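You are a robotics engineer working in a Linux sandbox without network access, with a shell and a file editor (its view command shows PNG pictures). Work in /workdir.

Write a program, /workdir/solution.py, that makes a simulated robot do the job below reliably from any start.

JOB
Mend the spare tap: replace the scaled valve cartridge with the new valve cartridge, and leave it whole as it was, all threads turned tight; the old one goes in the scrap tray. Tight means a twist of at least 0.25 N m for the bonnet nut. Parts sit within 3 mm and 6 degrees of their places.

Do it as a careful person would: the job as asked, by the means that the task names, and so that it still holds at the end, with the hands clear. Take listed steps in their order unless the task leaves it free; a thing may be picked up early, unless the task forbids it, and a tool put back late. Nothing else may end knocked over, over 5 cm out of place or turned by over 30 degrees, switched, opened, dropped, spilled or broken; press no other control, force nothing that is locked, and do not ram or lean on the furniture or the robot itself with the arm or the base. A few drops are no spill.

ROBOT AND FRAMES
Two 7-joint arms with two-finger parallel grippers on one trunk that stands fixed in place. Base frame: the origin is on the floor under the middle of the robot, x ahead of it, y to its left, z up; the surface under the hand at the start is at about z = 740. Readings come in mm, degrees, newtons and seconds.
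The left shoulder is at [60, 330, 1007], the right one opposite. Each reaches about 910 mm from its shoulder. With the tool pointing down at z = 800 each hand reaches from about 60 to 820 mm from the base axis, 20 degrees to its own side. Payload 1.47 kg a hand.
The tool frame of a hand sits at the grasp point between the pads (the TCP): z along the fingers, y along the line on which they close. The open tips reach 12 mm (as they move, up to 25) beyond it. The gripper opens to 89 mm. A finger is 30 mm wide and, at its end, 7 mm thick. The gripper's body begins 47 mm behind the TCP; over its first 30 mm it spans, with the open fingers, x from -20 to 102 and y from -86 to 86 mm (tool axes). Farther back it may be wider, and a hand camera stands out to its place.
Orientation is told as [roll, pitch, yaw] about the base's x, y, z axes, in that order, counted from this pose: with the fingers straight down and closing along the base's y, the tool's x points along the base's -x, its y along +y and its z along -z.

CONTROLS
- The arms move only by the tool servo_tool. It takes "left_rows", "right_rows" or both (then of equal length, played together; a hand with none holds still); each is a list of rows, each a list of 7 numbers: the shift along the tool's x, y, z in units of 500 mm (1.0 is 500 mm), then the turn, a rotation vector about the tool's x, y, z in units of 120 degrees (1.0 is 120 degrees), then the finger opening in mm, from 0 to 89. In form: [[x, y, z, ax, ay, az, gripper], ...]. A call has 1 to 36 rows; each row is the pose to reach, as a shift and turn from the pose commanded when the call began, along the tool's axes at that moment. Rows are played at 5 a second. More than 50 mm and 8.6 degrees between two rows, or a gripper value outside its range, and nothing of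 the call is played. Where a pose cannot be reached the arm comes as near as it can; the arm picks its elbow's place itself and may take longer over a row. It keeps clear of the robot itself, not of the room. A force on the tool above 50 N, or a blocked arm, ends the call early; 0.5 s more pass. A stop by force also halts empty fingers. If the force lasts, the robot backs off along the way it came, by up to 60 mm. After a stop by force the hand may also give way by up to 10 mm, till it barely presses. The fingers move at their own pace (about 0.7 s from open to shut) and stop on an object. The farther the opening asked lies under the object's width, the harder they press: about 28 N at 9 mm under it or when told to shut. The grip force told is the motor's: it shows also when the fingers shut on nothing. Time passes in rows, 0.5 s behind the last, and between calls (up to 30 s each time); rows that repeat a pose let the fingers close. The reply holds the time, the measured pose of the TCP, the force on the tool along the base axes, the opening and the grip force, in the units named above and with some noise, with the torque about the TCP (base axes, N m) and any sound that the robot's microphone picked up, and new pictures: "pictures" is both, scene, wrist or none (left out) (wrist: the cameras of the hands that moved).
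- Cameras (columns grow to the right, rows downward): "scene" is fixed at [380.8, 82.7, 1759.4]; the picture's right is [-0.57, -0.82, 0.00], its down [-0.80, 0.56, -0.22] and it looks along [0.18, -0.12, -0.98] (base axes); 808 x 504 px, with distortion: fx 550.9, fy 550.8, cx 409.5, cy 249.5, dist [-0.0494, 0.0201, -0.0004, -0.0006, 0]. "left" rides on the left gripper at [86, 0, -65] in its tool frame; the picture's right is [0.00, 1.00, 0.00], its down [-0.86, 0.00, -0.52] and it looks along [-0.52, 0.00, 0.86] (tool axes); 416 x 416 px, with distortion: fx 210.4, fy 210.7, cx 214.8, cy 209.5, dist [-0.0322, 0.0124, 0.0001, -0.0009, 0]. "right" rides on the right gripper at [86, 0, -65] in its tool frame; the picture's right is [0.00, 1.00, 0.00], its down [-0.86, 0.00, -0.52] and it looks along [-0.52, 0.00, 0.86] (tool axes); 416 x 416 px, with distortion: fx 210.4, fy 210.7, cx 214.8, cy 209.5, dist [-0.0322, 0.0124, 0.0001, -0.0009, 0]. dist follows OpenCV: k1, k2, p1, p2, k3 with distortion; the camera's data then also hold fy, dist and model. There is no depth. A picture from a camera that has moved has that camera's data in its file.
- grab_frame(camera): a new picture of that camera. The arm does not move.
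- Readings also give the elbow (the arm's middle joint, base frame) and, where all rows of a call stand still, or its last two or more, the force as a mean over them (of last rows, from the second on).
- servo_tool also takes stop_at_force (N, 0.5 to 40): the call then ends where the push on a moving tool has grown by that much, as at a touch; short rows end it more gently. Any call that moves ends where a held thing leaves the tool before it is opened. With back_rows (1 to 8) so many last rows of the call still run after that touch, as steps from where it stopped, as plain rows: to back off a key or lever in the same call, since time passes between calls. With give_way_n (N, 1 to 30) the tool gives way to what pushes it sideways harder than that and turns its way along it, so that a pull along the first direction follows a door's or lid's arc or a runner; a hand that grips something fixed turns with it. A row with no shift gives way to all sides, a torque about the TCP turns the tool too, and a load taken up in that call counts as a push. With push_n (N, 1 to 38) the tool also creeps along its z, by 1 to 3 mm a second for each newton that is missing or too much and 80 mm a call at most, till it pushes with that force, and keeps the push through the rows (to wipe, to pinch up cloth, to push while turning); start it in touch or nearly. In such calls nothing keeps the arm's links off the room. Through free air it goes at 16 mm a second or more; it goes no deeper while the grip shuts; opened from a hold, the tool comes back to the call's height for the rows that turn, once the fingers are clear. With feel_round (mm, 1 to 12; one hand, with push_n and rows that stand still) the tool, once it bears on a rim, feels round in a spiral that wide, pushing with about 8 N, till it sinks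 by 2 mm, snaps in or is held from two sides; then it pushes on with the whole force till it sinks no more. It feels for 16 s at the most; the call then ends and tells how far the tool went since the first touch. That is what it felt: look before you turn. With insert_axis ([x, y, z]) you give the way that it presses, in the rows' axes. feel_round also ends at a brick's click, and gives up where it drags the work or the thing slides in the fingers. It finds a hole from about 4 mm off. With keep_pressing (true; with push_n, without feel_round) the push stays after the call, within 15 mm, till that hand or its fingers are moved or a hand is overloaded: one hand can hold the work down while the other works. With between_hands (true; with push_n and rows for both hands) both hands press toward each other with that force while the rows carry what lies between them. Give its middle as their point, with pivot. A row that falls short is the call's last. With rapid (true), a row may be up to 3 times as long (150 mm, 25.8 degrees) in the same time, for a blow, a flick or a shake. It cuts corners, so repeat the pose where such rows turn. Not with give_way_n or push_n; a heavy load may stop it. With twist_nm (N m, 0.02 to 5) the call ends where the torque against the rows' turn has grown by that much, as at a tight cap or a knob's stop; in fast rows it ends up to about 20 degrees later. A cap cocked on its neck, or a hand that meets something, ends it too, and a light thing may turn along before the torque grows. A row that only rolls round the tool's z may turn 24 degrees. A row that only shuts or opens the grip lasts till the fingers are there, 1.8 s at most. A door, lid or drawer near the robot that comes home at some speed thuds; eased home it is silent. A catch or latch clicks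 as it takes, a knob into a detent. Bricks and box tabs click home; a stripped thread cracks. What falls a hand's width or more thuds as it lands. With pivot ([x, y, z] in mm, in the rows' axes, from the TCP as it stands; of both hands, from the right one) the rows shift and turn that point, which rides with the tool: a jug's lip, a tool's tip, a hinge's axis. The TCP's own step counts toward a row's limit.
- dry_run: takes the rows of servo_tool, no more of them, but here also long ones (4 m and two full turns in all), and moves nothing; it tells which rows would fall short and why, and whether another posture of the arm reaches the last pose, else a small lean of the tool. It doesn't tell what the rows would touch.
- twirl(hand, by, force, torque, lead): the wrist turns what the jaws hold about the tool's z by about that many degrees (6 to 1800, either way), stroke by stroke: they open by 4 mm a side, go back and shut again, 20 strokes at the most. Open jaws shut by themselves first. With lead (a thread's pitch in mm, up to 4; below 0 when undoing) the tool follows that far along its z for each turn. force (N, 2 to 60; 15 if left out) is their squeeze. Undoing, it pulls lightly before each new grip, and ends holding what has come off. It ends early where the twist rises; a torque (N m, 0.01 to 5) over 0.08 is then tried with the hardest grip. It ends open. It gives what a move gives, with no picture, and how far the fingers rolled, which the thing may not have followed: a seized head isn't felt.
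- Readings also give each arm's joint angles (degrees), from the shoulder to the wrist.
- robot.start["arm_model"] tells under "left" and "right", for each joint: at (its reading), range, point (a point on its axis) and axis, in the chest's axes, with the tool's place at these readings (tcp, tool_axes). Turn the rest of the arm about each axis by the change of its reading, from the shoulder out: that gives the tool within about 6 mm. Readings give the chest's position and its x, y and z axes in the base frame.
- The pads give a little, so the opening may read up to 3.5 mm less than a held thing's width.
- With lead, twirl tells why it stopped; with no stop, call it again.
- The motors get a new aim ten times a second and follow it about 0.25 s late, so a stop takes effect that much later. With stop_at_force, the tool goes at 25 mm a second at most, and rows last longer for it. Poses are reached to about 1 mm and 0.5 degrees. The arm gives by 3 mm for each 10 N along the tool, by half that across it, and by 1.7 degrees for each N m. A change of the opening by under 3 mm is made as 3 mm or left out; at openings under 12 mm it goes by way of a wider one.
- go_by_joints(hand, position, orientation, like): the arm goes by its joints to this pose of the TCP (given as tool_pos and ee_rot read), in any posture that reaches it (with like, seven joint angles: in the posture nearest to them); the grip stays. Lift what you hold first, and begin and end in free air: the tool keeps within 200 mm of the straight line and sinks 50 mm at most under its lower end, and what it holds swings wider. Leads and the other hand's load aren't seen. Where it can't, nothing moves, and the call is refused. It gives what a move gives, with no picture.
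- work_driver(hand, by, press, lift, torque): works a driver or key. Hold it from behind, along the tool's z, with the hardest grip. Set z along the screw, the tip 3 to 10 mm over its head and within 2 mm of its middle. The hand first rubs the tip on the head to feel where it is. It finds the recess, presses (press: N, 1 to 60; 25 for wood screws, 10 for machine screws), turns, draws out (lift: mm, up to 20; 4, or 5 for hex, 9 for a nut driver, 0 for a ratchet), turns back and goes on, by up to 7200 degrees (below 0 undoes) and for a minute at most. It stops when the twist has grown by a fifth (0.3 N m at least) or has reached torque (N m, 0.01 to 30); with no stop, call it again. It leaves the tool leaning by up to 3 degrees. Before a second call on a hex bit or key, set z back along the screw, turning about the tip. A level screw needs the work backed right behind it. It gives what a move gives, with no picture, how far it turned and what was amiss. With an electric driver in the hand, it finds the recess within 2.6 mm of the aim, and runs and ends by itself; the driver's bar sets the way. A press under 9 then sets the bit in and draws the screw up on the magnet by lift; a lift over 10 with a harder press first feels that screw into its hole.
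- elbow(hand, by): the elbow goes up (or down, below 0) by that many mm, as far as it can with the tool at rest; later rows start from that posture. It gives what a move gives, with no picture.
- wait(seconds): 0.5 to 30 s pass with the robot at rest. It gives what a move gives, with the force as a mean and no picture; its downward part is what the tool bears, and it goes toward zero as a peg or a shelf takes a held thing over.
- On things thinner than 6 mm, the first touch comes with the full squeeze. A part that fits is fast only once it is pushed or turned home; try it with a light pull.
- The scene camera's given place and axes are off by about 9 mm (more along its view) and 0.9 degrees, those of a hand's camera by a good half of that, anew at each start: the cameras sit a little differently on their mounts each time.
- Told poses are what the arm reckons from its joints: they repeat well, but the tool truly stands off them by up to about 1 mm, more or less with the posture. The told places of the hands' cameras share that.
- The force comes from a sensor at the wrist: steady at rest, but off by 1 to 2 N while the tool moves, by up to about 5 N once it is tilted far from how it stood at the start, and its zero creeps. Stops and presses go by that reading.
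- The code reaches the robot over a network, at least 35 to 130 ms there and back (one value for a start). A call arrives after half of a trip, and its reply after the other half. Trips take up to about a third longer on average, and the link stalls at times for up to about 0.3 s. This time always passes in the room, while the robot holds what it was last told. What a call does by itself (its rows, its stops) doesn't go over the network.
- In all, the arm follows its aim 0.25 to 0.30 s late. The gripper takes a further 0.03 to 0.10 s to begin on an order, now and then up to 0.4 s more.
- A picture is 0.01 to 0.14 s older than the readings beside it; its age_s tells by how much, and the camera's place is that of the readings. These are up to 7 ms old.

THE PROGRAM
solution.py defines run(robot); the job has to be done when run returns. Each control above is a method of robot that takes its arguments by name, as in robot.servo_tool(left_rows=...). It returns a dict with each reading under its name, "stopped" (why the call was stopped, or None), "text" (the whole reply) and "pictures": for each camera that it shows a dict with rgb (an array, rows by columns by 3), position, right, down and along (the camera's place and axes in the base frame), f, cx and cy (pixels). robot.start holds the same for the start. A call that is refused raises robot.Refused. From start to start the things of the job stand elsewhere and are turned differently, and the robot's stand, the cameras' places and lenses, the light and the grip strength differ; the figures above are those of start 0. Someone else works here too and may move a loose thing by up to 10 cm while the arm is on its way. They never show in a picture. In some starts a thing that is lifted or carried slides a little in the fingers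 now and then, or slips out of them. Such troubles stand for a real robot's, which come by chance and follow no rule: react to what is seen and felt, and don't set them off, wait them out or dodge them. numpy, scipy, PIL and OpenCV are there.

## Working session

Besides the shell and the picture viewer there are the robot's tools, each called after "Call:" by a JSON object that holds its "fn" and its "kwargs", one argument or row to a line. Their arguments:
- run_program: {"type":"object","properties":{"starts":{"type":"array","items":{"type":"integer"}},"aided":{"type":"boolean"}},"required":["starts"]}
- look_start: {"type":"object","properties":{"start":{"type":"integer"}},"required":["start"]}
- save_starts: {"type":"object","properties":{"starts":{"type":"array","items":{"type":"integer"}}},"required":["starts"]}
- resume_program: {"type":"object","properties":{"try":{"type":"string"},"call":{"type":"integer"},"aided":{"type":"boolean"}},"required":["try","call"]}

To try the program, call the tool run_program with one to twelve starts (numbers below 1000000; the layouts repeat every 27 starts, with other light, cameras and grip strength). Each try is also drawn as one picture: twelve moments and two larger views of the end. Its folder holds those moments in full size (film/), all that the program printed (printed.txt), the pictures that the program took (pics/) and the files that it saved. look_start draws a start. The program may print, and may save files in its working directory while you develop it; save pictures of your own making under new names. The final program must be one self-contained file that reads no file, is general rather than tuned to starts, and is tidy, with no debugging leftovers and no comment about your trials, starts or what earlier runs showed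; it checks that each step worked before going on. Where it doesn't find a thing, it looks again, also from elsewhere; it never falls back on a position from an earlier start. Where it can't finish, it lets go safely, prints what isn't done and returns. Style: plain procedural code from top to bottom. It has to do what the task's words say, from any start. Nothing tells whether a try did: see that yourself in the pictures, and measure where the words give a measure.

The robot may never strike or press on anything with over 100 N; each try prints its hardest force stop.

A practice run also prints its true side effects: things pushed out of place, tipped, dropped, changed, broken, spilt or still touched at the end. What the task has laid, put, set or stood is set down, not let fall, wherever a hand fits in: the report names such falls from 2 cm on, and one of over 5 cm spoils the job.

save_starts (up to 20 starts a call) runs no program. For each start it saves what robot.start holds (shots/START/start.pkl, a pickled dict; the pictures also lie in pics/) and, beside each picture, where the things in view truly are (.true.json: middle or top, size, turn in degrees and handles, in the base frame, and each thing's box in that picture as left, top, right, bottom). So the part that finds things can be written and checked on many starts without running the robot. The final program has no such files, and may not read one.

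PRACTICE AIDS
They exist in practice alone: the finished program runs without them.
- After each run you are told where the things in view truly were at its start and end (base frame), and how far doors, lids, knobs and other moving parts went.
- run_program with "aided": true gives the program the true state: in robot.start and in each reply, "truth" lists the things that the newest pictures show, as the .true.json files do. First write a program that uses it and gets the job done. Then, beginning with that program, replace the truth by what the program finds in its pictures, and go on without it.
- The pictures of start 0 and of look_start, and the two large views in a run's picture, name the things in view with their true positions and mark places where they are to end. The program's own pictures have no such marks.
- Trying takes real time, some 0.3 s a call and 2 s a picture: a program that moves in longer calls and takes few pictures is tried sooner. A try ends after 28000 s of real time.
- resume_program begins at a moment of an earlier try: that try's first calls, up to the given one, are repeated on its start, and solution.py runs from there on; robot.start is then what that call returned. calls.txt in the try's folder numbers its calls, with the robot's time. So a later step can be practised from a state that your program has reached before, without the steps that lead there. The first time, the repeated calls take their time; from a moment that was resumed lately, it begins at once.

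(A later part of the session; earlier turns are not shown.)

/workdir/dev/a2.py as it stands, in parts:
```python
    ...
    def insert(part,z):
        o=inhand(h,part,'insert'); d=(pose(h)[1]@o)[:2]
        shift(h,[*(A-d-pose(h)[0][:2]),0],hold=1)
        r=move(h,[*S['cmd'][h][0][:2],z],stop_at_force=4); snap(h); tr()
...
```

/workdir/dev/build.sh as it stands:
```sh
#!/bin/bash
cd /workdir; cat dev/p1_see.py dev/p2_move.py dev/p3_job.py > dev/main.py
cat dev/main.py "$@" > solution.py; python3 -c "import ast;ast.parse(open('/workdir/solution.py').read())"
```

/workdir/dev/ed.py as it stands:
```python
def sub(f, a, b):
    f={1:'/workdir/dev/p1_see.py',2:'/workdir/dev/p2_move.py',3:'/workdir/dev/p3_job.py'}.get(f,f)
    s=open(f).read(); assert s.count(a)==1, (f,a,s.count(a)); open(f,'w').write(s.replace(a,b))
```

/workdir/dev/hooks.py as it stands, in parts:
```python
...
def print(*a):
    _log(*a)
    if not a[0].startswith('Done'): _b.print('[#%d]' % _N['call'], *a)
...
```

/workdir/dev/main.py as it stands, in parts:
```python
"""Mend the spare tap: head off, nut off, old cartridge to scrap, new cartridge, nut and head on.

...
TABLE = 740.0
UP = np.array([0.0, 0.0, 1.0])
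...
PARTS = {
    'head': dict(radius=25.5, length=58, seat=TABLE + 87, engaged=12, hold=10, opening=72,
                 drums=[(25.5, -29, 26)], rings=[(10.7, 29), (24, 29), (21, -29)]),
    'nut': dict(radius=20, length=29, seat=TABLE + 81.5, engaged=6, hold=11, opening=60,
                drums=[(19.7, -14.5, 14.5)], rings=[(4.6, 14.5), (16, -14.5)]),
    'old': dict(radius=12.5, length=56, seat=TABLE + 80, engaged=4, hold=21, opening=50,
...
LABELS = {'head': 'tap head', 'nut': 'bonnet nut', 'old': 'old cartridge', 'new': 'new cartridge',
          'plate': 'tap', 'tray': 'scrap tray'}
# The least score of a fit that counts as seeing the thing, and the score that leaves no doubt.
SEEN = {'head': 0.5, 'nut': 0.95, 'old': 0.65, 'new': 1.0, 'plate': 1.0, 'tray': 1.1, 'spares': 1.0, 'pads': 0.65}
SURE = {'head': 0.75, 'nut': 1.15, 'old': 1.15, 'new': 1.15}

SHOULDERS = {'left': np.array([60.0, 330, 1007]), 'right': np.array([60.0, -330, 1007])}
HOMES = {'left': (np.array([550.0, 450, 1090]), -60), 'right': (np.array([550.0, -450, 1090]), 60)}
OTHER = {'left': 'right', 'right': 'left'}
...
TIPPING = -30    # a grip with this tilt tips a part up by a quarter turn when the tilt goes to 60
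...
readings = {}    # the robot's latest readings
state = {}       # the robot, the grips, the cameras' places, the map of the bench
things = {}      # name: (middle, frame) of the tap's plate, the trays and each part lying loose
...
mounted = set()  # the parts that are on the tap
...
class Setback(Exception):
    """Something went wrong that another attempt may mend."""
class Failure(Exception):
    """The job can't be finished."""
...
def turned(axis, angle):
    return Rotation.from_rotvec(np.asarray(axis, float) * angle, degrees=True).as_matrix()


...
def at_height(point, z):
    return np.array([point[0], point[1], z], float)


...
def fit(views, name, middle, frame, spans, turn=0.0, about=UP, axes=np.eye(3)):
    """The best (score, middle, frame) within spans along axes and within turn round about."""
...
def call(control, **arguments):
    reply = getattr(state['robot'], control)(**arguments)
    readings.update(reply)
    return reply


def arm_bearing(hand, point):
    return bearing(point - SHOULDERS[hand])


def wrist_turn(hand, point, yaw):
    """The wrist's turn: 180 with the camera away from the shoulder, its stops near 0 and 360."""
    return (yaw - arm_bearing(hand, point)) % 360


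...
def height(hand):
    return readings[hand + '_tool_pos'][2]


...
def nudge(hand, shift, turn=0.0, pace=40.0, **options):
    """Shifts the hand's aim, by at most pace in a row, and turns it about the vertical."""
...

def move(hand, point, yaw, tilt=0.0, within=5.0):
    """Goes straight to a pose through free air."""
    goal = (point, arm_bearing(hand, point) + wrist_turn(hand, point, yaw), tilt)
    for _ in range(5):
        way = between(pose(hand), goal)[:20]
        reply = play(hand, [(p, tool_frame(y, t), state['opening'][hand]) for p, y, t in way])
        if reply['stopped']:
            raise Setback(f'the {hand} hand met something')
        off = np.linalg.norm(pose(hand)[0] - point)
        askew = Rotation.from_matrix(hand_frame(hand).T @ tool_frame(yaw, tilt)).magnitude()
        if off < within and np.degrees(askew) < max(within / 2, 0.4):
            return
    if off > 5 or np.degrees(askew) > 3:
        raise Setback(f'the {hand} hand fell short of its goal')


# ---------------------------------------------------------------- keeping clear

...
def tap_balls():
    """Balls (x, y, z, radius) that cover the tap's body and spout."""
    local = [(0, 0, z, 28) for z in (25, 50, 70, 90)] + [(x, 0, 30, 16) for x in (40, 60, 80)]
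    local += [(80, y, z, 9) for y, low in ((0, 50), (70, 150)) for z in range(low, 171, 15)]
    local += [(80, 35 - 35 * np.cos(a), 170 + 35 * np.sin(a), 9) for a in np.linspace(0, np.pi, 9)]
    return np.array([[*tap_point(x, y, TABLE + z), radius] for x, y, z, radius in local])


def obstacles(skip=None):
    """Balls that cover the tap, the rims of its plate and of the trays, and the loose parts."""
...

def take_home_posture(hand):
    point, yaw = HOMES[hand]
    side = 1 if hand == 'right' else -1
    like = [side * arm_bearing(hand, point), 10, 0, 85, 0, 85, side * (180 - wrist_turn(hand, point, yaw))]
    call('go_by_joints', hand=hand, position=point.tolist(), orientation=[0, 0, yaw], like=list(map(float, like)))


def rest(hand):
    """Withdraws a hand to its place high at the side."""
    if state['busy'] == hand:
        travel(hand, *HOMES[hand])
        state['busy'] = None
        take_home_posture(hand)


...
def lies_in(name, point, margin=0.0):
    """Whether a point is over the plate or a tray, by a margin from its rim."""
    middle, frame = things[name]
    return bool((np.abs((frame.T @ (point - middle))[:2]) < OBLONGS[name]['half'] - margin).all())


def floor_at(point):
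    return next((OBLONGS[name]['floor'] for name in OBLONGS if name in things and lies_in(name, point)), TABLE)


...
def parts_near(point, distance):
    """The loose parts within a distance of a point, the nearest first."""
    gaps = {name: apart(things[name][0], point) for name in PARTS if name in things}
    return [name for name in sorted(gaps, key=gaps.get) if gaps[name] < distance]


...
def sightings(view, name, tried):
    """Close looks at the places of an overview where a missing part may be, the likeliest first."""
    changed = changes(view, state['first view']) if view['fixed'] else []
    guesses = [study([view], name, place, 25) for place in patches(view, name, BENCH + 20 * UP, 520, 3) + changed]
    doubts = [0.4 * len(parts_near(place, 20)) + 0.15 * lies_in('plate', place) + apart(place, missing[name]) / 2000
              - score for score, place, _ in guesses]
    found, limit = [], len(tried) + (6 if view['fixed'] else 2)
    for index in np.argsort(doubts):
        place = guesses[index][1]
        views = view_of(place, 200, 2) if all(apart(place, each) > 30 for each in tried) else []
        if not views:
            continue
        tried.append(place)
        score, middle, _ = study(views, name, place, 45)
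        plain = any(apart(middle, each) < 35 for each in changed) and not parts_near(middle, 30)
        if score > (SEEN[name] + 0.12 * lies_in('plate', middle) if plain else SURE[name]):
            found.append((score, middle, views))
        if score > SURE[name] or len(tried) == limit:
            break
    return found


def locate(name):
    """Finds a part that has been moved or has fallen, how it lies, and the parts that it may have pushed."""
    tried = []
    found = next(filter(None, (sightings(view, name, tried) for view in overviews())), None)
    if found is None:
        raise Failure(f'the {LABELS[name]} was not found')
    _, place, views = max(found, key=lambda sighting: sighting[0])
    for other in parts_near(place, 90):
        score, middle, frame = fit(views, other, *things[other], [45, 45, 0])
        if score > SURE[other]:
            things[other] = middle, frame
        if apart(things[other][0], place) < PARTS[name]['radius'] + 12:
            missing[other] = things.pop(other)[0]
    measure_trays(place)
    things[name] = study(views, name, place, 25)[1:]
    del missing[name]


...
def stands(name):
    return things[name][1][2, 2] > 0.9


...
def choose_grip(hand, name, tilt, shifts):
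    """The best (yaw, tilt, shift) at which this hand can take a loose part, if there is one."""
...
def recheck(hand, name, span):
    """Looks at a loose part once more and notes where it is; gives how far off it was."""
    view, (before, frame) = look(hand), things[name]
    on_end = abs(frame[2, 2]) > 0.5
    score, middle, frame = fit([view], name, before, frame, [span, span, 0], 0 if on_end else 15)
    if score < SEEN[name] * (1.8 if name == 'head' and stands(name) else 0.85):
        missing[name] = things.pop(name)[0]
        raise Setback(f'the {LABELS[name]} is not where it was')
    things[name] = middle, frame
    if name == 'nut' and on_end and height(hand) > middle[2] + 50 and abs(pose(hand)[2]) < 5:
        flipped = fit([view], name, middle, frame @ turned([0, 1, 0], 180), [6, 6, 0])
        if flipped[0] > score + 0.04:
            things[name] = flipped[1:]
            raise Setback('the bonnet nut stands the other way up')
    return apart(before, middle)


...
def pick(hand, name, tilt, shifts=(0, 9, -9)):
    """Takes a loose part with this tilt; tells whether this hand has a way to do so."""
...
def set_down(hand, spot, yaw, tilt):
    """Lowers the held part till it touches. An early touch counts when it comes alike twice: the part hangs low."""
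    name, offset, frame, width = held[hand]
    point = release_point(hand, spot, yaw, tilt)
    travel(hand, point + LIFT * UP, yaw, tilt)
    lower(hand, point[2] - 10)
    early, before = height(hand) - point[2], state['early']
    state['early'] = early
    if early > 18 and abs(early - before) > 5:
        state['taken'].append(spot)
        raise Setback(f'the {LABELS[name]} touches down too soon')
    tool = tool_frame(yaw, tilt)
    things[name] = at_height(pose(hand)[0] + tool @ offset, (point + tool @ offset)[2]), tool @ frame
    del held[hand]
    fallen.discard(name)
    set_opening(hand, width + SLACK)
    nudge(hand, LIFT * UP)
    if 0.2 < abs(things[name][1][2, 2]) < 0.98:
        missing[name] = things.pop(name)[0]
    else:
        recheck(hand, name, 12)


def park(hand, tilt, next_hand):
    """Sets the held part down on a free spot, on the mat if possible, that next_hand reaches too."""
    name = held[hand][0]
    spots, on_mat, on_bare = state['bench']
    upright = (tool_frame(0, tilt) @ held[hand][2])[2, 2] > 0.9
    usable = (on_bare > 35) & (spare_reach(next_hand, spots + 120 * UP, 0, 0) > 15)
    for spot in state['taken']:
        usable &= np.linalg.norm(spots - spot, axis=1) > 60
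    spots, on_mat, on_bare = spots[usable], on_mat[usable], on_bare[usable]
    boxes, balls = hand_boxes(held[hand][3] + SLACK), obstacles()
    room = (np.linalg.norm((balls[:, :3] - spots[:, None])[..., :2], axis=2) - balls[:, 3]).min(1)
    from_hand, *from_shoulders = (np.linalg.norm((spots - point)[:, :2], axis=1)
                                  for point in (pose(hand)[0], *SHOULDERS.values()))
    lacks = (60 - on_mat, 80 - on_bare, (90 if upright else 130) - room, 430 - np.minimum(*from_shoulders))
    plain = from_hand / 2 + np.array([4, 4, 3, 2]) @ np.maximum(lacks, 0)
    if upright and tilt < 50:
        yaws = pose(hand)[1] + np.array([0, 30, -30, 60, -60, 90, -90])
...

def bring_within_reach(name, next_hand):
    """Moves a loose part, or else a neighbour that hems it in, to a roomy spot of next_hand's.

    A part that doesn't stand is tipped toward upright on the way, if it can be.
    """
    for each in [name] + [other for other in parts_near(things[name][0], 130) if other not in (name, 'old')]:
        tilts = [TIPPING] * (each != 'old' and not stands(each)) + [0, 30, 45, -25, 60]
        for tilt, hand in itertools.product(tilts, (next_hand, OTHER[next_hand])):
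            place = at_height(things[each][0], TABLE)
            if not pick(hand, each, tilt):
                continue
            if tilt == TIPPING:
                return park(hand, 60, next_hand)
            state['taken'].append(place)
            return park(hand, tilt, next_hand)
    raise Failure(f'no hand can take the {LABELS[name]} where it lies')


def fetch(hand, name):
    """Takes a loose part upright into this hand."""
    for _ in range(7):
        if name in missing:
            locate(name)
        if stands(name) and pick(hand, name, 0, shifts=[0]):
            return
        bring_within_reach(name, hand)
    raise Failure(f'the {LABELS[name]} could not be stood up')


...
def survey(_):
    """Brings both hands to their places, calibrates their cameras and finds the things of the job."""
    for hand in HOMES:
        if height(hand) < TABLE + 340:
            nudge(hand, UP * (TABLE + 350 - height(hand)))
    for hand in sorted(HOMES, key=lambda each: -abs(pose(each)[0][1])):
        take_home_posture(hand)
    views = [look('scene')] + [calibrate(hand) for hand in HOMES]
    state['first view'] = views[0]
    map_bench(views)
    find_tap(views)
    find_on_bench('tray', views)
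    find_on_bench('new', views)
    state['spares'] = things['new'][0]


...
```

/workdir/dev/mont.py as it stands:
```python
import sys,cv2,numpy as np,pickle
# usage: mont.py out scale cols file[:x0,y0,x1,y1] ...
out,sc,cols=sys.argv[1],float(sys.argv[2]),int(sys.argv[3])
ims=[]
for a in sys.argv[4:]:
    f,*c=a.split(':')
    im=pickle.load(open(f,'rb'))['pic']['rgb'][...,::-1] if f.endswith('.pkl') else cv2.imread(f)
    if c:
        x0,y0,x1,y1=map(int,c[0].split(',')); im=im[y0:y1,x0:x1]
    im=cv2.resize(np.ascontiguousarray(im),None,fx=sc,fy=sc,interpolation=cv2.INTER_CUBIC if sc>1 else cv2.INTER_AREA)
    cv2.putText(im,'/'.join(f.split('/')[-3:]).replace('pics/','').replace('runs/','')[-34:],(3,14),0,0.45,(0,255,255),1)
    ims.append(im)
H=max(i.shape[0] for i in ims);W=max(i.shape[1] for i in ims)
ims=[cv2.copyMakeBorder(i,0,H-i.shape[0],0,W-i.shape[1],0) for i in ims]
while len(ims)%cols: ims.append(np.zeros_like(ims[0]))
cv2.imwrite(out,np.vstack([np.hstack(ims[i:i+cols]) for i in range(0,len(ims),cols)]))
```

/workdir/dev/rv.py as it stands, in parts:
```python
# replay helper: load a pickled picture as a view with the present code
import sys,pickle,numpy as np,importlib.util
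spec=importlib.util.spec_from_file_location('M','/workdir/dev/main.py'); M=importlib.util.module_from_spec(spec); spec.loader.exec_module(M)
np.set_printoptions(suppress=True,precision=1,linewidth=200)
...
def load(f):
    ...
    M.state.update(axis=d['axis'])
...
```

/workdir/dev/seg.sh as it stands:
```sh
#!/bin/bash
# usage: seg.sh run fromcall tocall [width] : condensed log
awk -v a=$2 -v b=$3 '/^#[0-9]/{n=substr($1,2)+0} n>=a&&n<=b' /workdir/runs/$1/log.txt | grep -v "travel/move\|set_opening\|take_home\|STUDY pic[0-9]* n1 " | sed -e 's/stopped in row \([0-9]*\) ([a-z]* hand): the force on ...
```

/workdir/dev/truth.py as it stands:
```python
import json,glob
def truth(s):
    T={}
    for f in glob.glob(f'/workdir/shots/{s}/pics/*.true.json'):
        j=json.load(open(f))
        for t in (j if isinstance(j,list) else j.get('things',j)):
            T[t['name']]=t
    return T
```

```bash
cd /workdir/dev; python3 - <<'E'
from ed import sub
sub(1, "SURE = {'head': 0.75, 'nut': 1.15, 'old': 1.15, 'new': 1.15}\n", "SURE = 1.0\n")
sub(1, "# The least score of a fit that counts as seeing the thing, and the score that leaves no doubt.",
       "# The least score of a fit that counts as seeing the thing, and the score that no other part gets in its stead.")
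sub(2, """        if score > (SEEN[name] + 0.12 * lies_in('plate', middle) if plain else SURE[name]):
            found.append((score, middle, views))
        if score > SURE[name] or len(tried) == limit:
            break
""", """        least = min(SEEN[name] + 0.12 * lies_in('plate', middle), SURE) if plain else SURE
        if score > least:
            found.append((score, middle, views))
        if score > min(least + 0.25, SURE + 0.1) or len(tried) == limit:
            break
""")
sub(2, "        if score > SURE[other]:\n", "        if score > SURE:\n")

# posture
sub(2, '''def move(hand, point, yaw, tilt=0.0, within=5.0):
    """Goes straight to a pose through free air."""
''', '''def rise(hand):
    if height(hand) < TABLE + 340:
        nudge(hand, UP * (TABLE + 350 - height(hand)))


def take_home_posture(hand):
    """Goes by the joints to the hand's place, in the posture that has the most reach."""
    point, yaw = HOMES[hand]
    side = 1 if hand == 'right' else -1
    like = [side * arm_bearing(hand, point), 10, 0, 85, 0, 85, side * (180 - wrist_turn(hand, point, yaw))]
    call('go_by_joints', hand=hand, position=point.tolist(), orientation=[0, 0, yaw], like=list(map(float, like)))


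def move(hand, point, yaw, tilt=0.0, within=5.0):
    """Goes straight to a pose through free air; an arm that falls short or has flipped its wrist is set right."""
''')
sub(2, '''        if off < within and np.degrees(askew) < max(within / 2, 0.4):
            return
    if off > 5 or np.degrees(askew) > 3:
        raise Setback(f'the {hand} hand fell short of its goal')
''', '''        if off < within and np.degrees(askew) < max(within / 2, 0.4):
            break
    if off > 5 or np.degrees(askew) > 3 or tilt == 0 and readings[hand + '_joint angles'][5] < 0:
        rise(hand)
        take_home_posture(hand)
        raise Setback(f'the {hand} arm got into a cramped posture')
''')
sub(2, '''def take_home_posture(hand):
    point, yaw = HOMES[hand]
    side = 1 if hand == 'right' else -1
    like = [side * arm_bearing(hand, point), 10, 0, 85, 0, 85, side * (180 - wrist_turn(hand, point, yaw))]
    call('go_by_joints', hand=hand, position=point.tolist(), orientation=[0, 0, yaw], like=list(map(float, like)))


def rest''', '''def rest''')
sub(3, '''        if height(hand) < TABLE + 340:
            nudge(hand, UP * (TABLE + 350 - height(hand)))
    for hand in sorted''', '''        rise(hand)
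    for hand in sorted''')

# the tap as it is now
sub(2, '''    """Balls (x, y, z, radius) that cover the tap's body and spout."""
    local = [(0, 0, z, 28) for z in (25, 50, 70, 90)] + [(x, 0, 30, 16) for x in (40, 60, 80)]
''', '''    """Balls (x, y, z, radius) that cover the tap's body, the parts on it and its spout."""
    top = [(70, 28), (90, 28)] if 'head' in mounted else [(70, 23), (85, 24)] if mounted else [(65, 22)]
    local = [(0, 0, *ball) for ball in ((25, 28), (50, 28), *top)] + [(x, 0, 30, 16) for x in (40, 60, 80)]
''')

# crowding
sub(3, '''    score, middle, frame = fit([view], name, before, frame, [span, span, 0], 0 if on_end else 15)
    if score < SEEN[name] * (1.8 if name == 'head' and stands(name) else 0.85):
''', '''    least = SEEN[name] * (1.8 if name == 'head' and stands(name) else 0.85)
    if len(parts_near(before, 85)) > 1:
        span, least = min(span, 10), 0.7 * least
    score, middle, frame = fit([view], name, before, frame, [span, span, 0], 0 if on_end else 15)
    if score < least:
''')
sub(3, '''    """Looks at a loose part once more and notes where it is; gives how far off it was."""
''', '''    """Looks at a loose part once more and notes where it is; gives how far off it was.

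    A close neighbour may hide some of the part or be taken for it.
    """
''')
import re
s=open('p3_job.py').read()
a=s.index('def bring_within_reach'); b=s.index('def fetch')
s=s[:a]+'''def shift_part(name, next_hand):
    """Moves a loose part to a roomy spot, tipping it toward upright if needed; tells whether a hand could take it."""
    tilts = [TIPPING] * (name != 'old' and not stands(name)) + [0, 30, 45, -25, 60]
    for tilt, hand in itertools.product(tilts, (next_hand, OTHER[next_hand])):
        place = at_height(things[name][0], TABLE)
        if pick(hand, name, tilt):
            if tilt != TIPPING:
                state['taken'].append((place, 60))
            park(hand, 60 if tilt == TIPPING else tilt, next_hand)
            return True
    return False


def bring_within_reach(name, next_hand):
    """Moves a loose part to where next_hand can take it, after the neighbours that hem it in."""
    if shift_part(name, next_hand):
        return
    state['taken'].append((at_height(things[name][0], TABLE), 130))
    for other in parts_near(things[name][0], 120):
        if other not in (name, 'old') and shift_part(other, next_hand) and shift_part(name, next_hand):
            return
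    raise Failure(f'no hand can take the {LABELS[name]} where it lies')


'''+s[b:]
open('p3_job.py','w').write(s)
sub(3, "        state['taken'].append(spot)\n", "        state['taken'].append((spot, 60))\n")
sub(3, """    for spot in state['taken']:
        usable &= np.linalg.norm(spots - spot, axis=1) > 60
""", """    for spot, radius in state['taken']:
        usable &= np.linalg.norm(spots - spot, axis=1) > radius
""")
E
cd ..; dev/build.sh; awk 'length>120' dev/main.py; cat > dev/t6.py <<'E'
import glob,sys,time,re,collections; sys.path.insert(0,'dev')
from rv import *
from truth import truth
rng=np.random.default_rng(0); UP=M.UP
C=collections.Counter(); bad=[]; good=[]
for n in range(int(sys.argv[1])):
    s=n%27; T=truth(s); t=T['spare tap']; R=M.turned(UP,t['yaw'])
    A=M.at_height(t['centre'],752)+R@[-30.3,-6.3,0]
    M.things.clear(); M.things['plate']=(A+R@M.PLATE_MIDDLE,R); M.state.update(axis=-M.PLATE_MIDDLE,missed=[])
    sc=T.get('scrap tray') or T['scrap']; M.things['tray']=(M.at_height(sc.get('centre',sc.get('top')),770),M.turned(UP,sc['yaw']))
    name=str(rng.choice(['head','nut','new'])); P=M.PARTS[name]
    M.mounted.clear(); M.mounted.update({'head':['nut','new'],'nut':['new'],'new':[]}[name])
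    while True:
        p=A+R@[rng.uniform(-90,150),rng.uniform(-100,110),0]
        lying=rng.random()<(0.9 if name=='new' else .5)
        F=M.turned(UP,rng.uniform(0,360))@M.turned([0,1,0],90) if lying else np.eye(3)
        p=M.at_height(p,M.floor_at(p)+(P['radius'] if lying else P['length']/2))
        B=M.obstacles(); L=(B[:,:3]-p)@F
        d=np.hypot(np.maximum(np.hypot(L[:,0],L[:,1])-P['radius'],0),np.maximum(abs(L[:,2])-P['length']/2,0))-B[:,3]
        if d.min()>-0.1: break
    M.things[name]=(p,F)
    got=next((tilt for tilt in (0,30,45,-25,60,-30) for hand in ('right','left') if M.choose_grip(hand,name,tilt,(0,9,-9))),None)
    on=M.lies_in('plate',p)
    C[on,got]+=1
    (bad if got is None else good).append((name,'L' if lying else 'S',tuple(np.round((R.T@(p-A))[:2]).astype(int).tolist())))
print(sorted(C.items(),key=str))
import cv2
im=np.full((700,800,3),255,np.uint8); f=lambda x,y:(int(300+3*x),int(370-3*y))
cv2.rectangle(im,f(-55,-63),f(115,73),(200,150,100),2); cv2.circle(im,f(0,0),75,(90,90,90),2); cv2.line(im,f(0,0),f(80,0),(90,90,90),6); cv2.line(im,f(80,0),f(80,70),(90,90,90),2)
for L,c in ((good,(0,170,0)),(bad,(0,0,255))):
    for a,b,p in L: cv2.putText(im,{'head':'H','nut':'N','new':'C'}[a] if b=='S' else {'head':'h','nut':'n','new':'c'}[a],f(*p),0,0.55,c,2)
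cv2.imwrite('view/cover.png',im)
E
time python3 dev/t6.py 500
```

```text
[((False, -25), 6), ((False, 0), 187), ((False, 30), 22), ((False, 45), 14), ((False, 60), 2), ((False, None), 37), ((True, -25), 30), ((True, -30), 8), ((True, 0), 73), ((True, 30), 23), ((True, 45), 9), ((True, 60), 3), ((True, None), 86)]
real	0m36.608s
user	0m35.703s
sys	0m0.133s
```

View /workdir/view/cover.png

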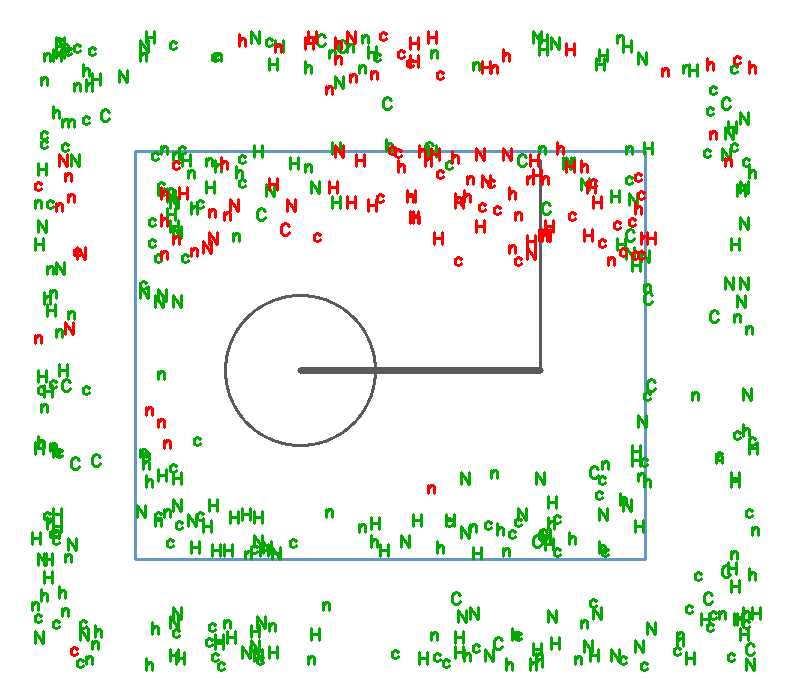

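```bash
cd /workdir; dev/build.sh dev/hooks.py dev/hooks_crowd.py
```

```text
(no output)
```

Call:
{"fn": "run_program", "kwargs": {
  "starts": [4,7,8,13,2],
  "aided": true
}}

```text
start 4: the program ran to its end; ended at 1611 s after 817 calls; force stops 0; side effects: none; picture: runs/040_start4/film.png
truly, at the start (base frame, mm): spare tap middle [615.0, -29.0, 845.0], turned -75.0 degrees; new valve cartridge middle [594.0, -271.0, 772.0], turned 77.0 degrees; tap head middle [601.0, -2.0, 827.0], turned -75.0 degrees; scrap top [689.0, 193.0, 744.0], turned -114.0 degrees; spares tray middle [616.0, -307.0, 746.0], turned -103.0 degrees
truly, at the end (base frame, mm): spare tap middle [615.0, -29.0, 845.0], turned -75.0 degrees; new valve cartridge middle [601.0, -2.0, 820.0], turned 1.0 degrees; bonnet nut middle [601.0, -2.0, 822.0], turned -71.0 degrees; tap head middle [601.0, -2.0, 827.0], turned 74.0 degrees; scaled valve cartridge middle [688.0, 186.0, 772.0], turned -160.0 degrees; scrap top [689.0, 193.0, 744.0], turned -114.0 degrees; red tea towel middle [636.0, 426.0, 762.0], its own corners [[676.0, 408.0, 741.0], [731.0, 338.0, 784.0], [576.0, 401.0, 741.0], [636.0, 543.0, 741.0]], 21% lying open; spares tray middle [616.0, -307.0, 746.0], turned -103.0 degrees
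[#209] OK new by nut -> [-219, 27, 13] tilt 90 neighbour 131, 124 s
[#255] Setback: the new cartridge slipped out of the fingers.
[#302] Setback: the new cartridge slipped out of the fingers.
[#343] OK new by head -> [-73, -135, 13] tilt 90 neighbour 39, 288 s
[#376] Setback: the new cartridge slipped out of the fingers.
[#401] OK new by nut -> [-79, -143, 13] tilt 90 neighbour 40, 124 s
[#461] Setback: the bonnet nut slipped out of the fingers.
[#490] OK nut by head -> [-123, -246, 20] tilt 90 neighbour 114, 136 s
[#520] Setback: the bonnet nut slipped out of the fingers.
[#564] OK nut plate -> [-14, -53, 30] tilt 0 neighbour 109, 152 s
[#614] OK nut plate -> [24, -48, 30] tilt 0 neighbour 132, 101 s
[#782] OK head plate -> [5, -116, 26] tilt 90 neighbour 116, 195 s

start 7: the program ran to its end; ended at 487 s after 258 calls; force stops 0; side effects: none; picture: runs/040_start7/film.png
truly, at the start (base frame, mm): spare tap middle [560.0, -165.0, 845.0], turned -91.0 degrees; new valve cartridge middle [635.0, -423.0, 772.0], turned 95.0 degrees; tap head middle [554.0, -135.0, 827.0], turned -91.0 degrees; scrap top [770.0, 70.0, 744.0], turned -83.0 degrees; scrap tray middle [770.0, 70.0, 755.0], turned -83.0 degrees; red tea towel middle [686.0, 276.0, 762.0], its own corners [[726.0, 258.0, 741.0], [781.0, 189.0, 784.0], [626.0, 251.0, 741.0], [687.0, 393.0, 741.0]], 21% lying open
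truly, at the end (base frame, mm): spare tap middle [559.0, -165.0, 845.0], turned -91.0 degrees; new valve cartridge middle [179.0, 74.0, 58.0], turned -15.0 degrees; bonnet nut middle [581.0, -1.0, 754.0], turned -78.0 degrees; tap head middle [401.0, -58.0, 769.0], turned -91.0 degrees; scaled valve cartridge middle [767.0, 70.0, 772.0], turned -88.0 degrees; scrap top [770.0, 70.0, 744.0], turned -83.0 degrees; spares tray middle [667.0, -450.0, 746.0], turned -85.0 degrees; red tea towel middle [686.0, 276.0, 762.0], its own corners [[726.0, 258.0, 741.0], [781.0, 189.0, 784.0], [626.0, 251.0, 741.0], [687.0, 393.0, 741.0]], 21% lying open
[#255] LOST new by head -> [-206, -376, -682] tilt 90 neighbour 258: the new cartridge was not found
[#255] Stopped: the new cartridge was not found. Not done: put the new cartridge in; screw the bonnet nut on tight; press the tap head on.

start 8: the program ran to its end; ended at 809 s after 413 calls; force stops 0; side effects: none; picture: runs/040_start8/film.png
truly, at the start (base frame, mm): spare tap middle [644.0, -148.0, 845.0], turned -106.0 degrees; new valve cartridge middle [697.0, -380.0, 772.0], turned 84.0 degrees; tap head middle [646.0, -118.0, 827.0], turned -106.0 degrees; scrap top [729.0, 77.0, 744.0], turned -114.0 degrees
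truly, at the end (base frame, mm): spare tap middle [644.0, -148.0, 845.0], turned -106.0 degrees; new valve cartridge middle [646.0, -118.0, 820.0], turned 81.0 degrees; bonnet nut middle [619.0, -35.0, 763.0], turned -90.0 degrees; tap head middle [496.0, -42.0, 769.0], turned -99.0 degrees; scaled valve cartridge middle [707.0, 86.0, 772.0], turned 160.0 degrees; scrap top [729.0, 77.0, 744.0], turned -114.0 degrees; spares tray middle [723.0, -413.0, 746.0], turned -96.0 degrees; red tea towel middle [736.0, 326.0, 762.0], its own corners [[776.0, 308.0, 741.0], [831.0, 239.0, 784.0], [676.0, 301.0, 741.0], [737.0, 443.0, 741.0]], 21% lying open
[#208] OK new by nut -> [39, -254, 13] tilt 90 neighbour 74, 118 s
[#261] OK new by nut -> [142, -173, 13] tilt 90 neighbour 67, 121 s
[#322] OK new by head -> [-39, -235, 13] tilt 90 neighbour 79, 129 s
[#406] Setback: the bonnet nut stands the other way up.
[#409] LOST nut by head -> [-72, -48, 23] tilt 148 neighbour 123: no hand can take the bonnet nut where it lies
[#409] Stopped: no hand can take the bonnet nut where it lies. Not done: screw the bonnet nut on tight; press the tap head on.

start 13: the program ran to its end; ended at 1105 s after 566 calls; force stops 0; side effects: none; picture: runs/040_start13/film.png
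truly, at the start (base frame, mm): spare tap middle [602.0, -74.0, 845.0], turned -95.0 degrees; new valve cartridge middle [677.0, -303.0, 772.0], turned 89.0 degrees; tap head middle [598.0, -44.0, 827.0], turned -95.0 degrees; scrap top [676.0, 165.0, 744.0], turned -65.0 degrees; scrap tray middle [676.0, 165.0, 755.0], turned -65.0 degrees; spares tray middle [706.0, -334.0, 746.0], turned -91.0 degrees
truly, at the end (base frame, mm): spare tap middle [602.0, -74.0, 845.0], turned -95.0 degrees; new valve cartridge middle [598.0, -44.0, 820.0], turned 97.0 degrees; tap head middle [419.0, -121.0, 769.0], turned -90.0 degrees; scaled valve cartridge middle [672.0, 163.0, 757.0], turned -105.0 degrees; scrap top [676.0, 165.0, 744.0], turned -65.0 degrees; red tea towel middle [736.0, 376.0, 762.0], its own corners [[776.0, 358.0, 741.0], [831.0, 289.0, 784.0], [676.0, 351.0, 741.0], [736.0, 493.0, 741.0]], 21% lying open; spares tray middle [706.0, -334.0, 746.0], turned -91.0 degrees
[#154] Setback: the old cartridge slipped out of the fingers.
[#193] Setback: the old cartridge slipped out of the fingers.
[#208] Setback: the old cartridge is not where it was.
[#277] Setback: the new cartridge slipped out of the fingers.
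[#318] OK new by nut -> [-185, -81, 13] tilt 90 neighbour 57, 191 s
[#345] Setback: the new cartridge slipped out of the fingers.
[#387] OK new by nut -> [-69, -198, 13] tilt 90 neighbour 110, 144 s
[#425] OK new by nut -> [-47, -141, 28] tilt 0 neighbour 93, 77 s
[#498] Setback: the right hand met something.
[#563] LOST nut by head: the bonnet nut was not found
[#563] Stopped: the bonnet nut was not found. Not done: screw the bonnet nut on tight; press the tap head on.

start 2: the program ran to its end; ended at 1273 s after 672 calls; force stops 0; side effects: none; picture: runs/040_start2/film.png
truly, at the start (base frame, mm): spare tap middle [703.0, -281.0, 845.0], turned -133.0 degrees; new valve cartridge middle [649.0, -518.0, 772.0], turned 88.0 degrees; tap head middle [719.0, -254.0, 827.0], turned -133.0 degrees; scrap top [747.0, -22.0, 744.0], turned -91.0 degrees; scrap tray middle [747.0, -22.0, 755.0], turned -91.0 degrees; red tea towel middle [686.0, 176.0, 762.0], its own corners [[726.0, 158.0, 741.0], [781.0, 89.0, 784.0], [626.0, 151.0, 741.0], [687.0, 293.0, 741.0]], 21% lying open; spares tray middle [678.0, -549.0, 746.0], turned -92.0 degrees
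truly, at the end (base frame, mm): spare tap middle [703.0, -281.0, 845.0], turned -133.0 degrees; new valve cartridge middle [719.0, -254.0, 820.0], turned -11.0 degrees; tap head middle [719.0, -254.0, 827.0], turned 84.0 degrees; scaled valve cartridge middle [743.0, -25.0, 772.0], turned -65.0 degrees; scrap top [747.0, -22.0, 744.0], turned -91.0 degrees; spares tray middle [678.0, -549.0, 746.0], turned -92.0 degrees; red tea towel middle [686.0, 176.0, 762.0], its own corners [[726.0, 158.0, 741.0], [781.0, 89.0, 784.0], [626.0, 151.0, 741.0], [687.0, 293.0, 741.0]], 21% lying open
[#191] Setback: the new cartridge is not where it was.
[#210] Setback: the new cartridge is not where it was.
[#238] OK new plate -> [13, -44, 44] tilt 0 neighbour 134, 169 s
[#276] OK new by head -> [-25, -195, 28] tilt 0 neighbour 46, 74 s
[#324] OK new by nut -> [118, -130, 13] tilt 90 neighbour 111, 100 s
[#385] OK , 58 s
[#446] OK nut by head -> [58, -180, 19] tilt 90 neighbour 45, 130 s
[#511] OK nut by head -> [-28, -172, 19] tilt 90 neighbour 46, 136 s
[#635] OK head plate -> [25, -105, 26] tilt 90 neighbour 108, 112 s
```

```bash
cd /workdir; awk '/^#[0-9]/{n=substr($1,2)+0} n>=490&&n<=503' runs/040_start13/log.txt | cut -c1-330; dev/seg.sh 040_start13 503 565 150 | grep -v "^#"; echo; dev/seg.sh 040_start8 385 412 160
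```

```text
#491 t949 r view_of/travel/move 624.5 -651.2 879.9 | 0.1 -0.1 141.1 |F 0.1 -0.6 0.5 |M 0.08 0.03 0.01 |w 88.4 0.2  J-33 40 4 73 -3 66 11 
#492 t950 r view_of/travel/move 624.9 -664.4 878.1 | 0.1 0.5 134.4 |F -1.5 6.3 0.4 |M -0.51 -0.13 0.34 |w 88.4 0.2  J-32 41 3 72 -2 65 16 
#493 t950 r view_of/travel/move 624.4 -665.1 877.7 | 0.4 0.7 134.4 |F -3.8 13.1 0.3 |M -1.08 -0.28 0.58 |w 88.4 0.0  J-32 41 3 72 -3 65 16 
#494 t951 r view_of/travel/move 623.9 -665.6 877.9 | 0.4 0.6 134.8 |F -4.6 18.6 -0.8 |M -1.46 -0.22 0.9 |w 88.4 0.0  J-32 41 3 72 -3 65 16 
#496 t955 r view_of/travel/move 644.7 -666.0 885.3 | -0.3 1.0 15.7 |F 13.2 22.8 4.2 |M -1.74 0.81 1.52 |w 87.6 0.0  J-19 48 -18 60 13 73 128 
#497 t956 r view_of/travel/move 637.8 -666.6 883.0 | -1.1 0.3 14.8 |F 16.0 28.0 7.4 |M -2.39 1.0 1.78 |w 87.6 0.0  J-19 45 -16 66 11 69 129 
#498 t958 r view_of/travel/move 637.6 -668.7 882.2 | -3.2 0.8 15.2 |F 0.1 0.5 0.4 |M -0.03 0.01 0.0 |w 88.4 0.4  J-18 44 -17 68 10 66 129 stopped in row 1 (right hand): the arm was blocked (hand on something outside); the commanded pose is now the measured one
Setback: the right hand met something.
#499 t960 r rest/travel/move 551.8 -455.0 1096.4 | 0.6 -1.9 59.0 |F 0.2 -0.6 0.6 |M 0.06 0.06 0.0 |w 88.4 0.1  J-6 6 -9 88 3 85 104 
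#500 t961 r rest/travel/move 550.0 -450.2 1090.6 | -0.2 0.0 60.1 |F 0.1 -0.7 0.5 |M 0.12 0.05 0.01 |w 88.4 0.2  J-5 5 -8 90 0 84 105 
#501 t962 r overviews/rest/take_home_posture 550.0 -450.1 1090.5 | -0.3 0.0 60.1 |F 0.0 -0.7 0.7 |M 0.11 0.03 0.0 |w 88.4 0.1  J-5 5 -8 90 0 84 105 
   STUDY pic84 n1 nut 0.82 [1063.9 -126.5  760. ] up 0.0 head 167 
   STUDY pic84 n1 nut 0.82 [1064.1 -126.3  760. ] up 0.0 head 168 
   STUDY pic84 n1 nut 0.57 [ 411.9 -113.2  754.5] up -1.0 head 0 
   STUDY pic84 n1 nut 0.63 [620.1 206.6 764. ] up 0.0 head -60 
   STUDY pic84 n1 nut 0.52 [ 661.5 -272.7  754.5] up -1.0 head 0 
   STUDY pic84 n1 nut 0.59 [ 412.3 -112.5  754.5] up 1.0 head 0 
   STUDY pic84 n1 nut 0.46 [550.2 -70.2 770.5] up -1.0 head 0 
   STUDY pic84 n1 nut 0.31 [677.7 -52.4 776. ] up 0.0 head -14 
   STUDY pic84 n1 nut 0.60 [363.6 -98.1 760. ] up 0.0 head -6 
   STUDY pic84 n1 nut 0.58 [ 412.2 -113.7  754.5] up 1.0 head 0 
   STUDY pic84 n1 nut 0.57 [734.9 169.  764. ] up 0.0 head 99 
#503 t968 r view_of/travel/move 356.8 -99.6 880.5 | -0.3 -0.2 -157.7 |F -0.2 -0.8 0.3 |M 0.09 -0.01 0.0 |w 88.4 0.0  J26 -10 11 143 3 47 12 
   STUDY pic86 n2 nut 0.32 [ 409.7 -121.7  754.5] up 1.0 head 0 err [227.7 -58.7 689.5] tt 90 yaw 176.0
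   STUDY pic88 n2 nut 0.50 [662.  162.9 760. ] up 0.0 head -106 err [480.  225.9 695. ] tt 90 yaw 176.0
   STUDY pic90 n2 nut 0.42 [ 676.5 -302.7  754.5] up -1.0 head 0 
   STUDY pic92 n2 nut 0.47 [741.5 219.8 764. ] up 0.0 head 27 
   STUDY pic94 n2 nut 0.52 [545.6 -88.9 776. ] up 0.0 head -5 
   STUDY pic96 n2 nut 0.37 [ 411.7 -113.5  760. ] up 0.0 head 8 
LOST nut by head: the bonnet nut was not found
Stopped: the bonnet nut was not found. Not done: screw the bonnet nut on tight; press the tap head on.

   STUDY pic66 n2 nut 0.44 [ 696.7 -379.   754.5] up 1.0 head 0 err [  77.7 -344.    -8.5] tt 148 yaw -90.0
   FIT pic69 fetch/locate/measure_trays tray 1.57 [723.8  76.4 770. ] up 1.0 head 66 err [-5.2 -0.6 15. ] tt 0 yaw -114.0
   STUDY pic58 n2 nut 0.97 [622.4 -34.2 754.5] up 1.0 head 0 err [ 3.4  0.8 -8.5] tt 148 yaw -90.0
   FIT pic70 fetch/pick/recheck nut 1.32 [615.4 -36.7 754.5] up 1.0 head 0 err [-3.6 -1.7 -8.5] tt 148 yaw -90.0
   FIT pic70 fetch/pick/recheck nut 1.37 [615.7 -36.5 754.5] up -1.0 head 0 err [-3.3 -1.5 -8.5] tt 148 yaw -90.0
Setback: the bonnet nut stands the other way up.
#407 t795 r let_go/nudge 621.7 -33.6 849.0 | -0.2 0.3 -106.1 |F -0.6 -0.3 0.1 |w 54.8 0.1  
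   FIT pic71 shift_part/pick/recheck nut 1.16 [624.6 -52.6 754.5] up -1.0 head 0 err [  5.6 -17.6  -8.5] tt 148 yaw -90.0
LOST nut by head -> [-72, -48, 23] tilt 148 neighbour 123: no hand can take the bonnet nut where it lies
Stopped: no hand can take the bonnet nut where it lies. Not done: screw the bonnet nut on tight; press the tap head on.
```

```bash
cd /workdir; ls runs/040_start13/*.pkl | tail -22 | cut -d/ -f3 | tr '\n' ' '; echo; ls runs/040_start8/*.pkl | tail -5 | cut -d/ -f3; python3 dev/mont.py view/a.png 1 3 $(ls runs/040_start13/*scene*.pkl | tail -1):100,50,600,504 $(ls runs/040_start13/*.pkl | tail -3 | head -1) $(ls runs/040_start8/*.pkl | tail -4)
```

```text
084_scene_fetch-locate-overviews.pkl 085_right_locate-sightings-view_of.pkl 086_right_locate-sightings-view_of.pkl 087_left_locate-sightings-view_of.pkl 088_left_locate-sightings-view_of.pkl 089_right_locate-sightings-view_of.pkl 090_right_locate-sightings-view_of.pkl 091_right_locate-sightings-view_of.pkl 092_right_locate-sightings-view_of.pkl 093_right_locate-sightings-view_of.pkl 094_right_locate-sightings-view_of.pkl 095_right_locate-sightings-view_of.pkl 096_right_locate-sightings-view_of.pkl 097_right_fetch-locate-overviews.pkl 098_right_fetch-locate-overviews.pkl 099_right_locate-sightings-view_of.pkl 100_right_locate-sightings-view_of.pkl 101_left_fetch-locate-overviews.pkl 102_left_locate-sightings-view_of.pkl 103_left_locate-sightings-view_of.pkl 104_left_locate-sightings-view_of.pkl 105_left_locate-sightings-view_of.pkl 
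067_right_locate-sightings-view_of.pkl
068_right_locate-sightings-view_of.pkl
069_right_locate-measure_trays-view_of.pkl
070_right_fetch-pick-recheck.pkl
071_right_shift_part-pick-recheck.pkl
```

View /workdir/view/a.png

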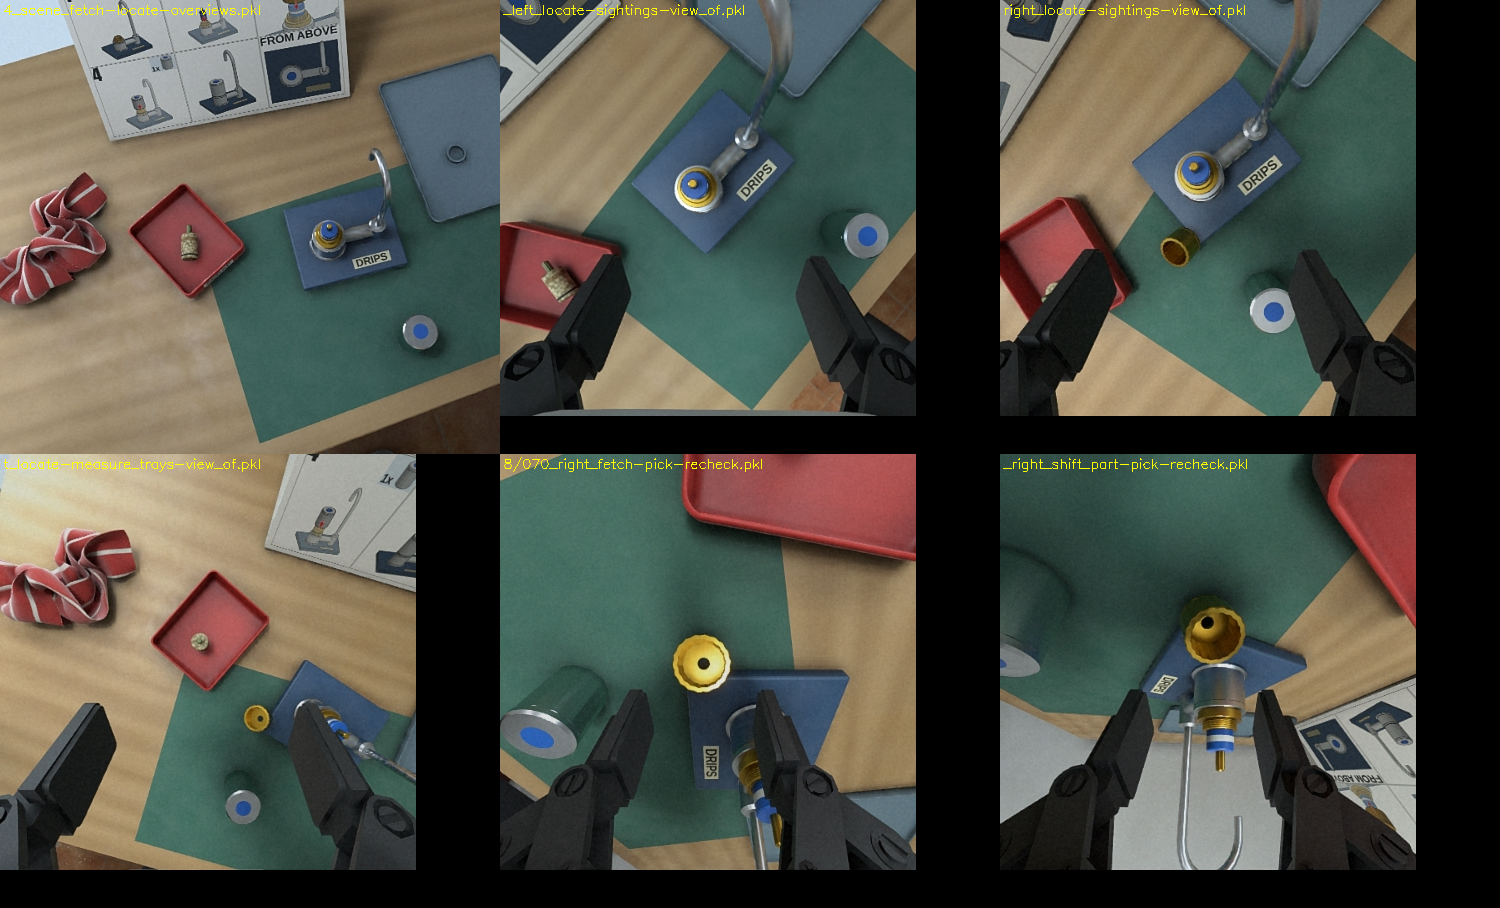

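```bash
cd /workdir; cat dev/truth.py; python3 - <<'E'
import sys; sys.path.insert(0,'dev')
from truth import truth
names=set()
for s in range(27):
    T=truth(s); names|=set(T)
    g=lambda n,k='centre':(T.get(n) or {}).get(k)
    print(s,'tap',g('spare tap')[:2],'new',g('new valve cartridge')[:2],'scrap',(g('scrap tray') or g('scrap','top') or g('scrap'))[:2],'leaflet',g('tap leaflet'),g('tap leaflet','size'),g('tap leaflet','yaw'),'towel',(g('red tea towel') or [0,0])[:2])
print(names)
E
ls runs/040_start13/*.pkl | sed -n '76,84p'; python3 dev/mont.py view/a.png 1 3 $(ls runs/040_start13/*.pkl | sed -n '3p;83p') $(ls runs/040_start13/*scene*.pkl | tail -1):392,88,808,504 runs/040_start2/003*.pkl runs/040_start7/003*.pkl runs/040_start4/003*.pkl
```

```text
import json,glob
def truth(s):
    T={}
    for f in glob.glob(f'/workdir/shots/{s}/pics/*.true.json'):
        j=json.load(open(f))
        for t in (j if isinstance(j,list) else j.get('things',j)):
            T[t['name']]=t
    return T
0 tap [472.0, -13.0] new [593.0, -256.0] scrap [670.0, 215.0] leaflet None None None towel [0, 0]
1 tap [659.0, -142.0] new [686.0, -407.0] scrap [783.0, 74.0] leaflet None None None towel [0, 0]
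2 tap [703.0, -281.0] new [649.0, -518.0] scrap [747.0, -22.0] leaflet None None None towel [686.0, 176.0]
3 tap [612.0, -83.0] new [681.0, -379.0] scrap [840.0, 88.0] leaflet None None None towel [0, 0]
4 tap [615.0, -29.0] new [594.0, -271.0] scrap [689.0, 193.0] leaflet None None None towel [0, 0]
5 tap [575.0, -98.0] new [700.0, -325.0] scrap [765.0, 140.0] leaflet None None None towel [0, 0]
6 tap [706.0, -120.0] new [679.0, -362.0] scrap [710.0, 94.0] leaflet None None None towel [0, 0]
7 tap [560.0, -165.0] new [635.0, -423.0] scrap [770.0, 70.0] leaflet None None None towel [686.0, 276.0]
8 tap [644.0, -148.0] new [697.0, -380.0] scrap [729.0, 77.0] leaflet None None None towel [0, 0]
9 tap [600.0, -39.0] new [629.0, -310.0] scrap [665.0, 151.0] leaflet None None None towel [686.0, 375.0]
10 tap [685.0, -178.0] new [643.0, -401.0] scrap [614.0, 85.0] leaflet None None None towel [0, 0]
11 tap [679.0, 31.0] new [727.0, -220.0] scrap [819.0, 284.0] leaflet None None None towel [0, 0]
12 tap [647.0, -100.0] new [642.0, -350.0] scrap [694.0, 135.0] leaflet None None None towel [0, 0]
13 tap [602.0, -74.0] new [677.0, -303.0] scrap [676.0, 165.0] leaflet None None None towel [0, 0]
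14 tap [672.0, -69.0] new [748.0, -316.0] scrap [773.0, 142.0] leaflet None None None towel [0, 0]
15 tap [588.0, -37.0] new [680.0, -254.0] scrap [725.0, 231.0] leaflet None None None towel [0, 0]
16 tap [644.0, 15.0] new [596.0, -271.0] scrap [661.0, 206.0] leaflet None None None towel [0, 0]
17 tap [680.0, -44.0] new [644.0, -308.0] scrap [610.0, 163.0] leaflet None None None towel [0, 0]
18 tap [621.0, -177.0] new [700.0, -375.0] scrap [714.0, 107.0] leaflet None None None towel [0, 0]
19 tap [585.0, -4.0] new [673.0, -279.0] scrap [747.0, 209.0] leaflet None None None towel [0, 0]
20 tap [601.0, 73.0] new [634.0, -224.0] scrap [617.0, 268.0] leaflet None None None towel [0, 0]
21 tap [626.0, -120.0] new [624.0, -375.0] scrap [671.0, 79.0] leaflet None None None towel [0, 0]
22 tap [628.0, -3.0] new [676.0, -264.0] scrap [838.0, 192.0] leaflet None None None towel [0, 0]
23 tap [616.0, -180.0] new [643.0, -419.0] scrap [681.0, 51.0] leaflet None None None towel [0, 0]
24 tap [700.0, -138.0] new [627.0, -368.0] scrap [678.0, 120.0] leaflet None None None towel [686.0, 326.0]
25 tap [519.0, -23.0] new [589.0, -275.0] scrap [592.0, 214.0] leaflet None None None towel [0, 0]
26 tap [548.0, -3.0] new [585.0, -275.0] scrap [713.0, 221.0] leaflet None None None towel [0, 0]
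{'red tea towel', 'new valve cartridge', 'spares tray', 'scrap', 'spare tap', 'scrap tray', 'tap head'}
runs/040_start13/076_scene_fetch-locate-overviews.pkl
runs/040_start13/077_right_locate-sightings-view_of.pkl
runs/040_start13/078_right_locate-sightings-view_of.pkl
runs/040_start13/079_left_locate-sightings-view_of.pkl
runs/040_start13/080_left_locate-sightings-view_of.pkl
runs/040_start13/081_right_locate-sightings-view_of.pkl
runs/040_start13/082_right_locate-sightings-view_of.pkl
runs/040_start13/083_right_locate-sightings-view_of.pkl
runs/040_start13/084_scene_fetch-locate-overviews.pkl
```

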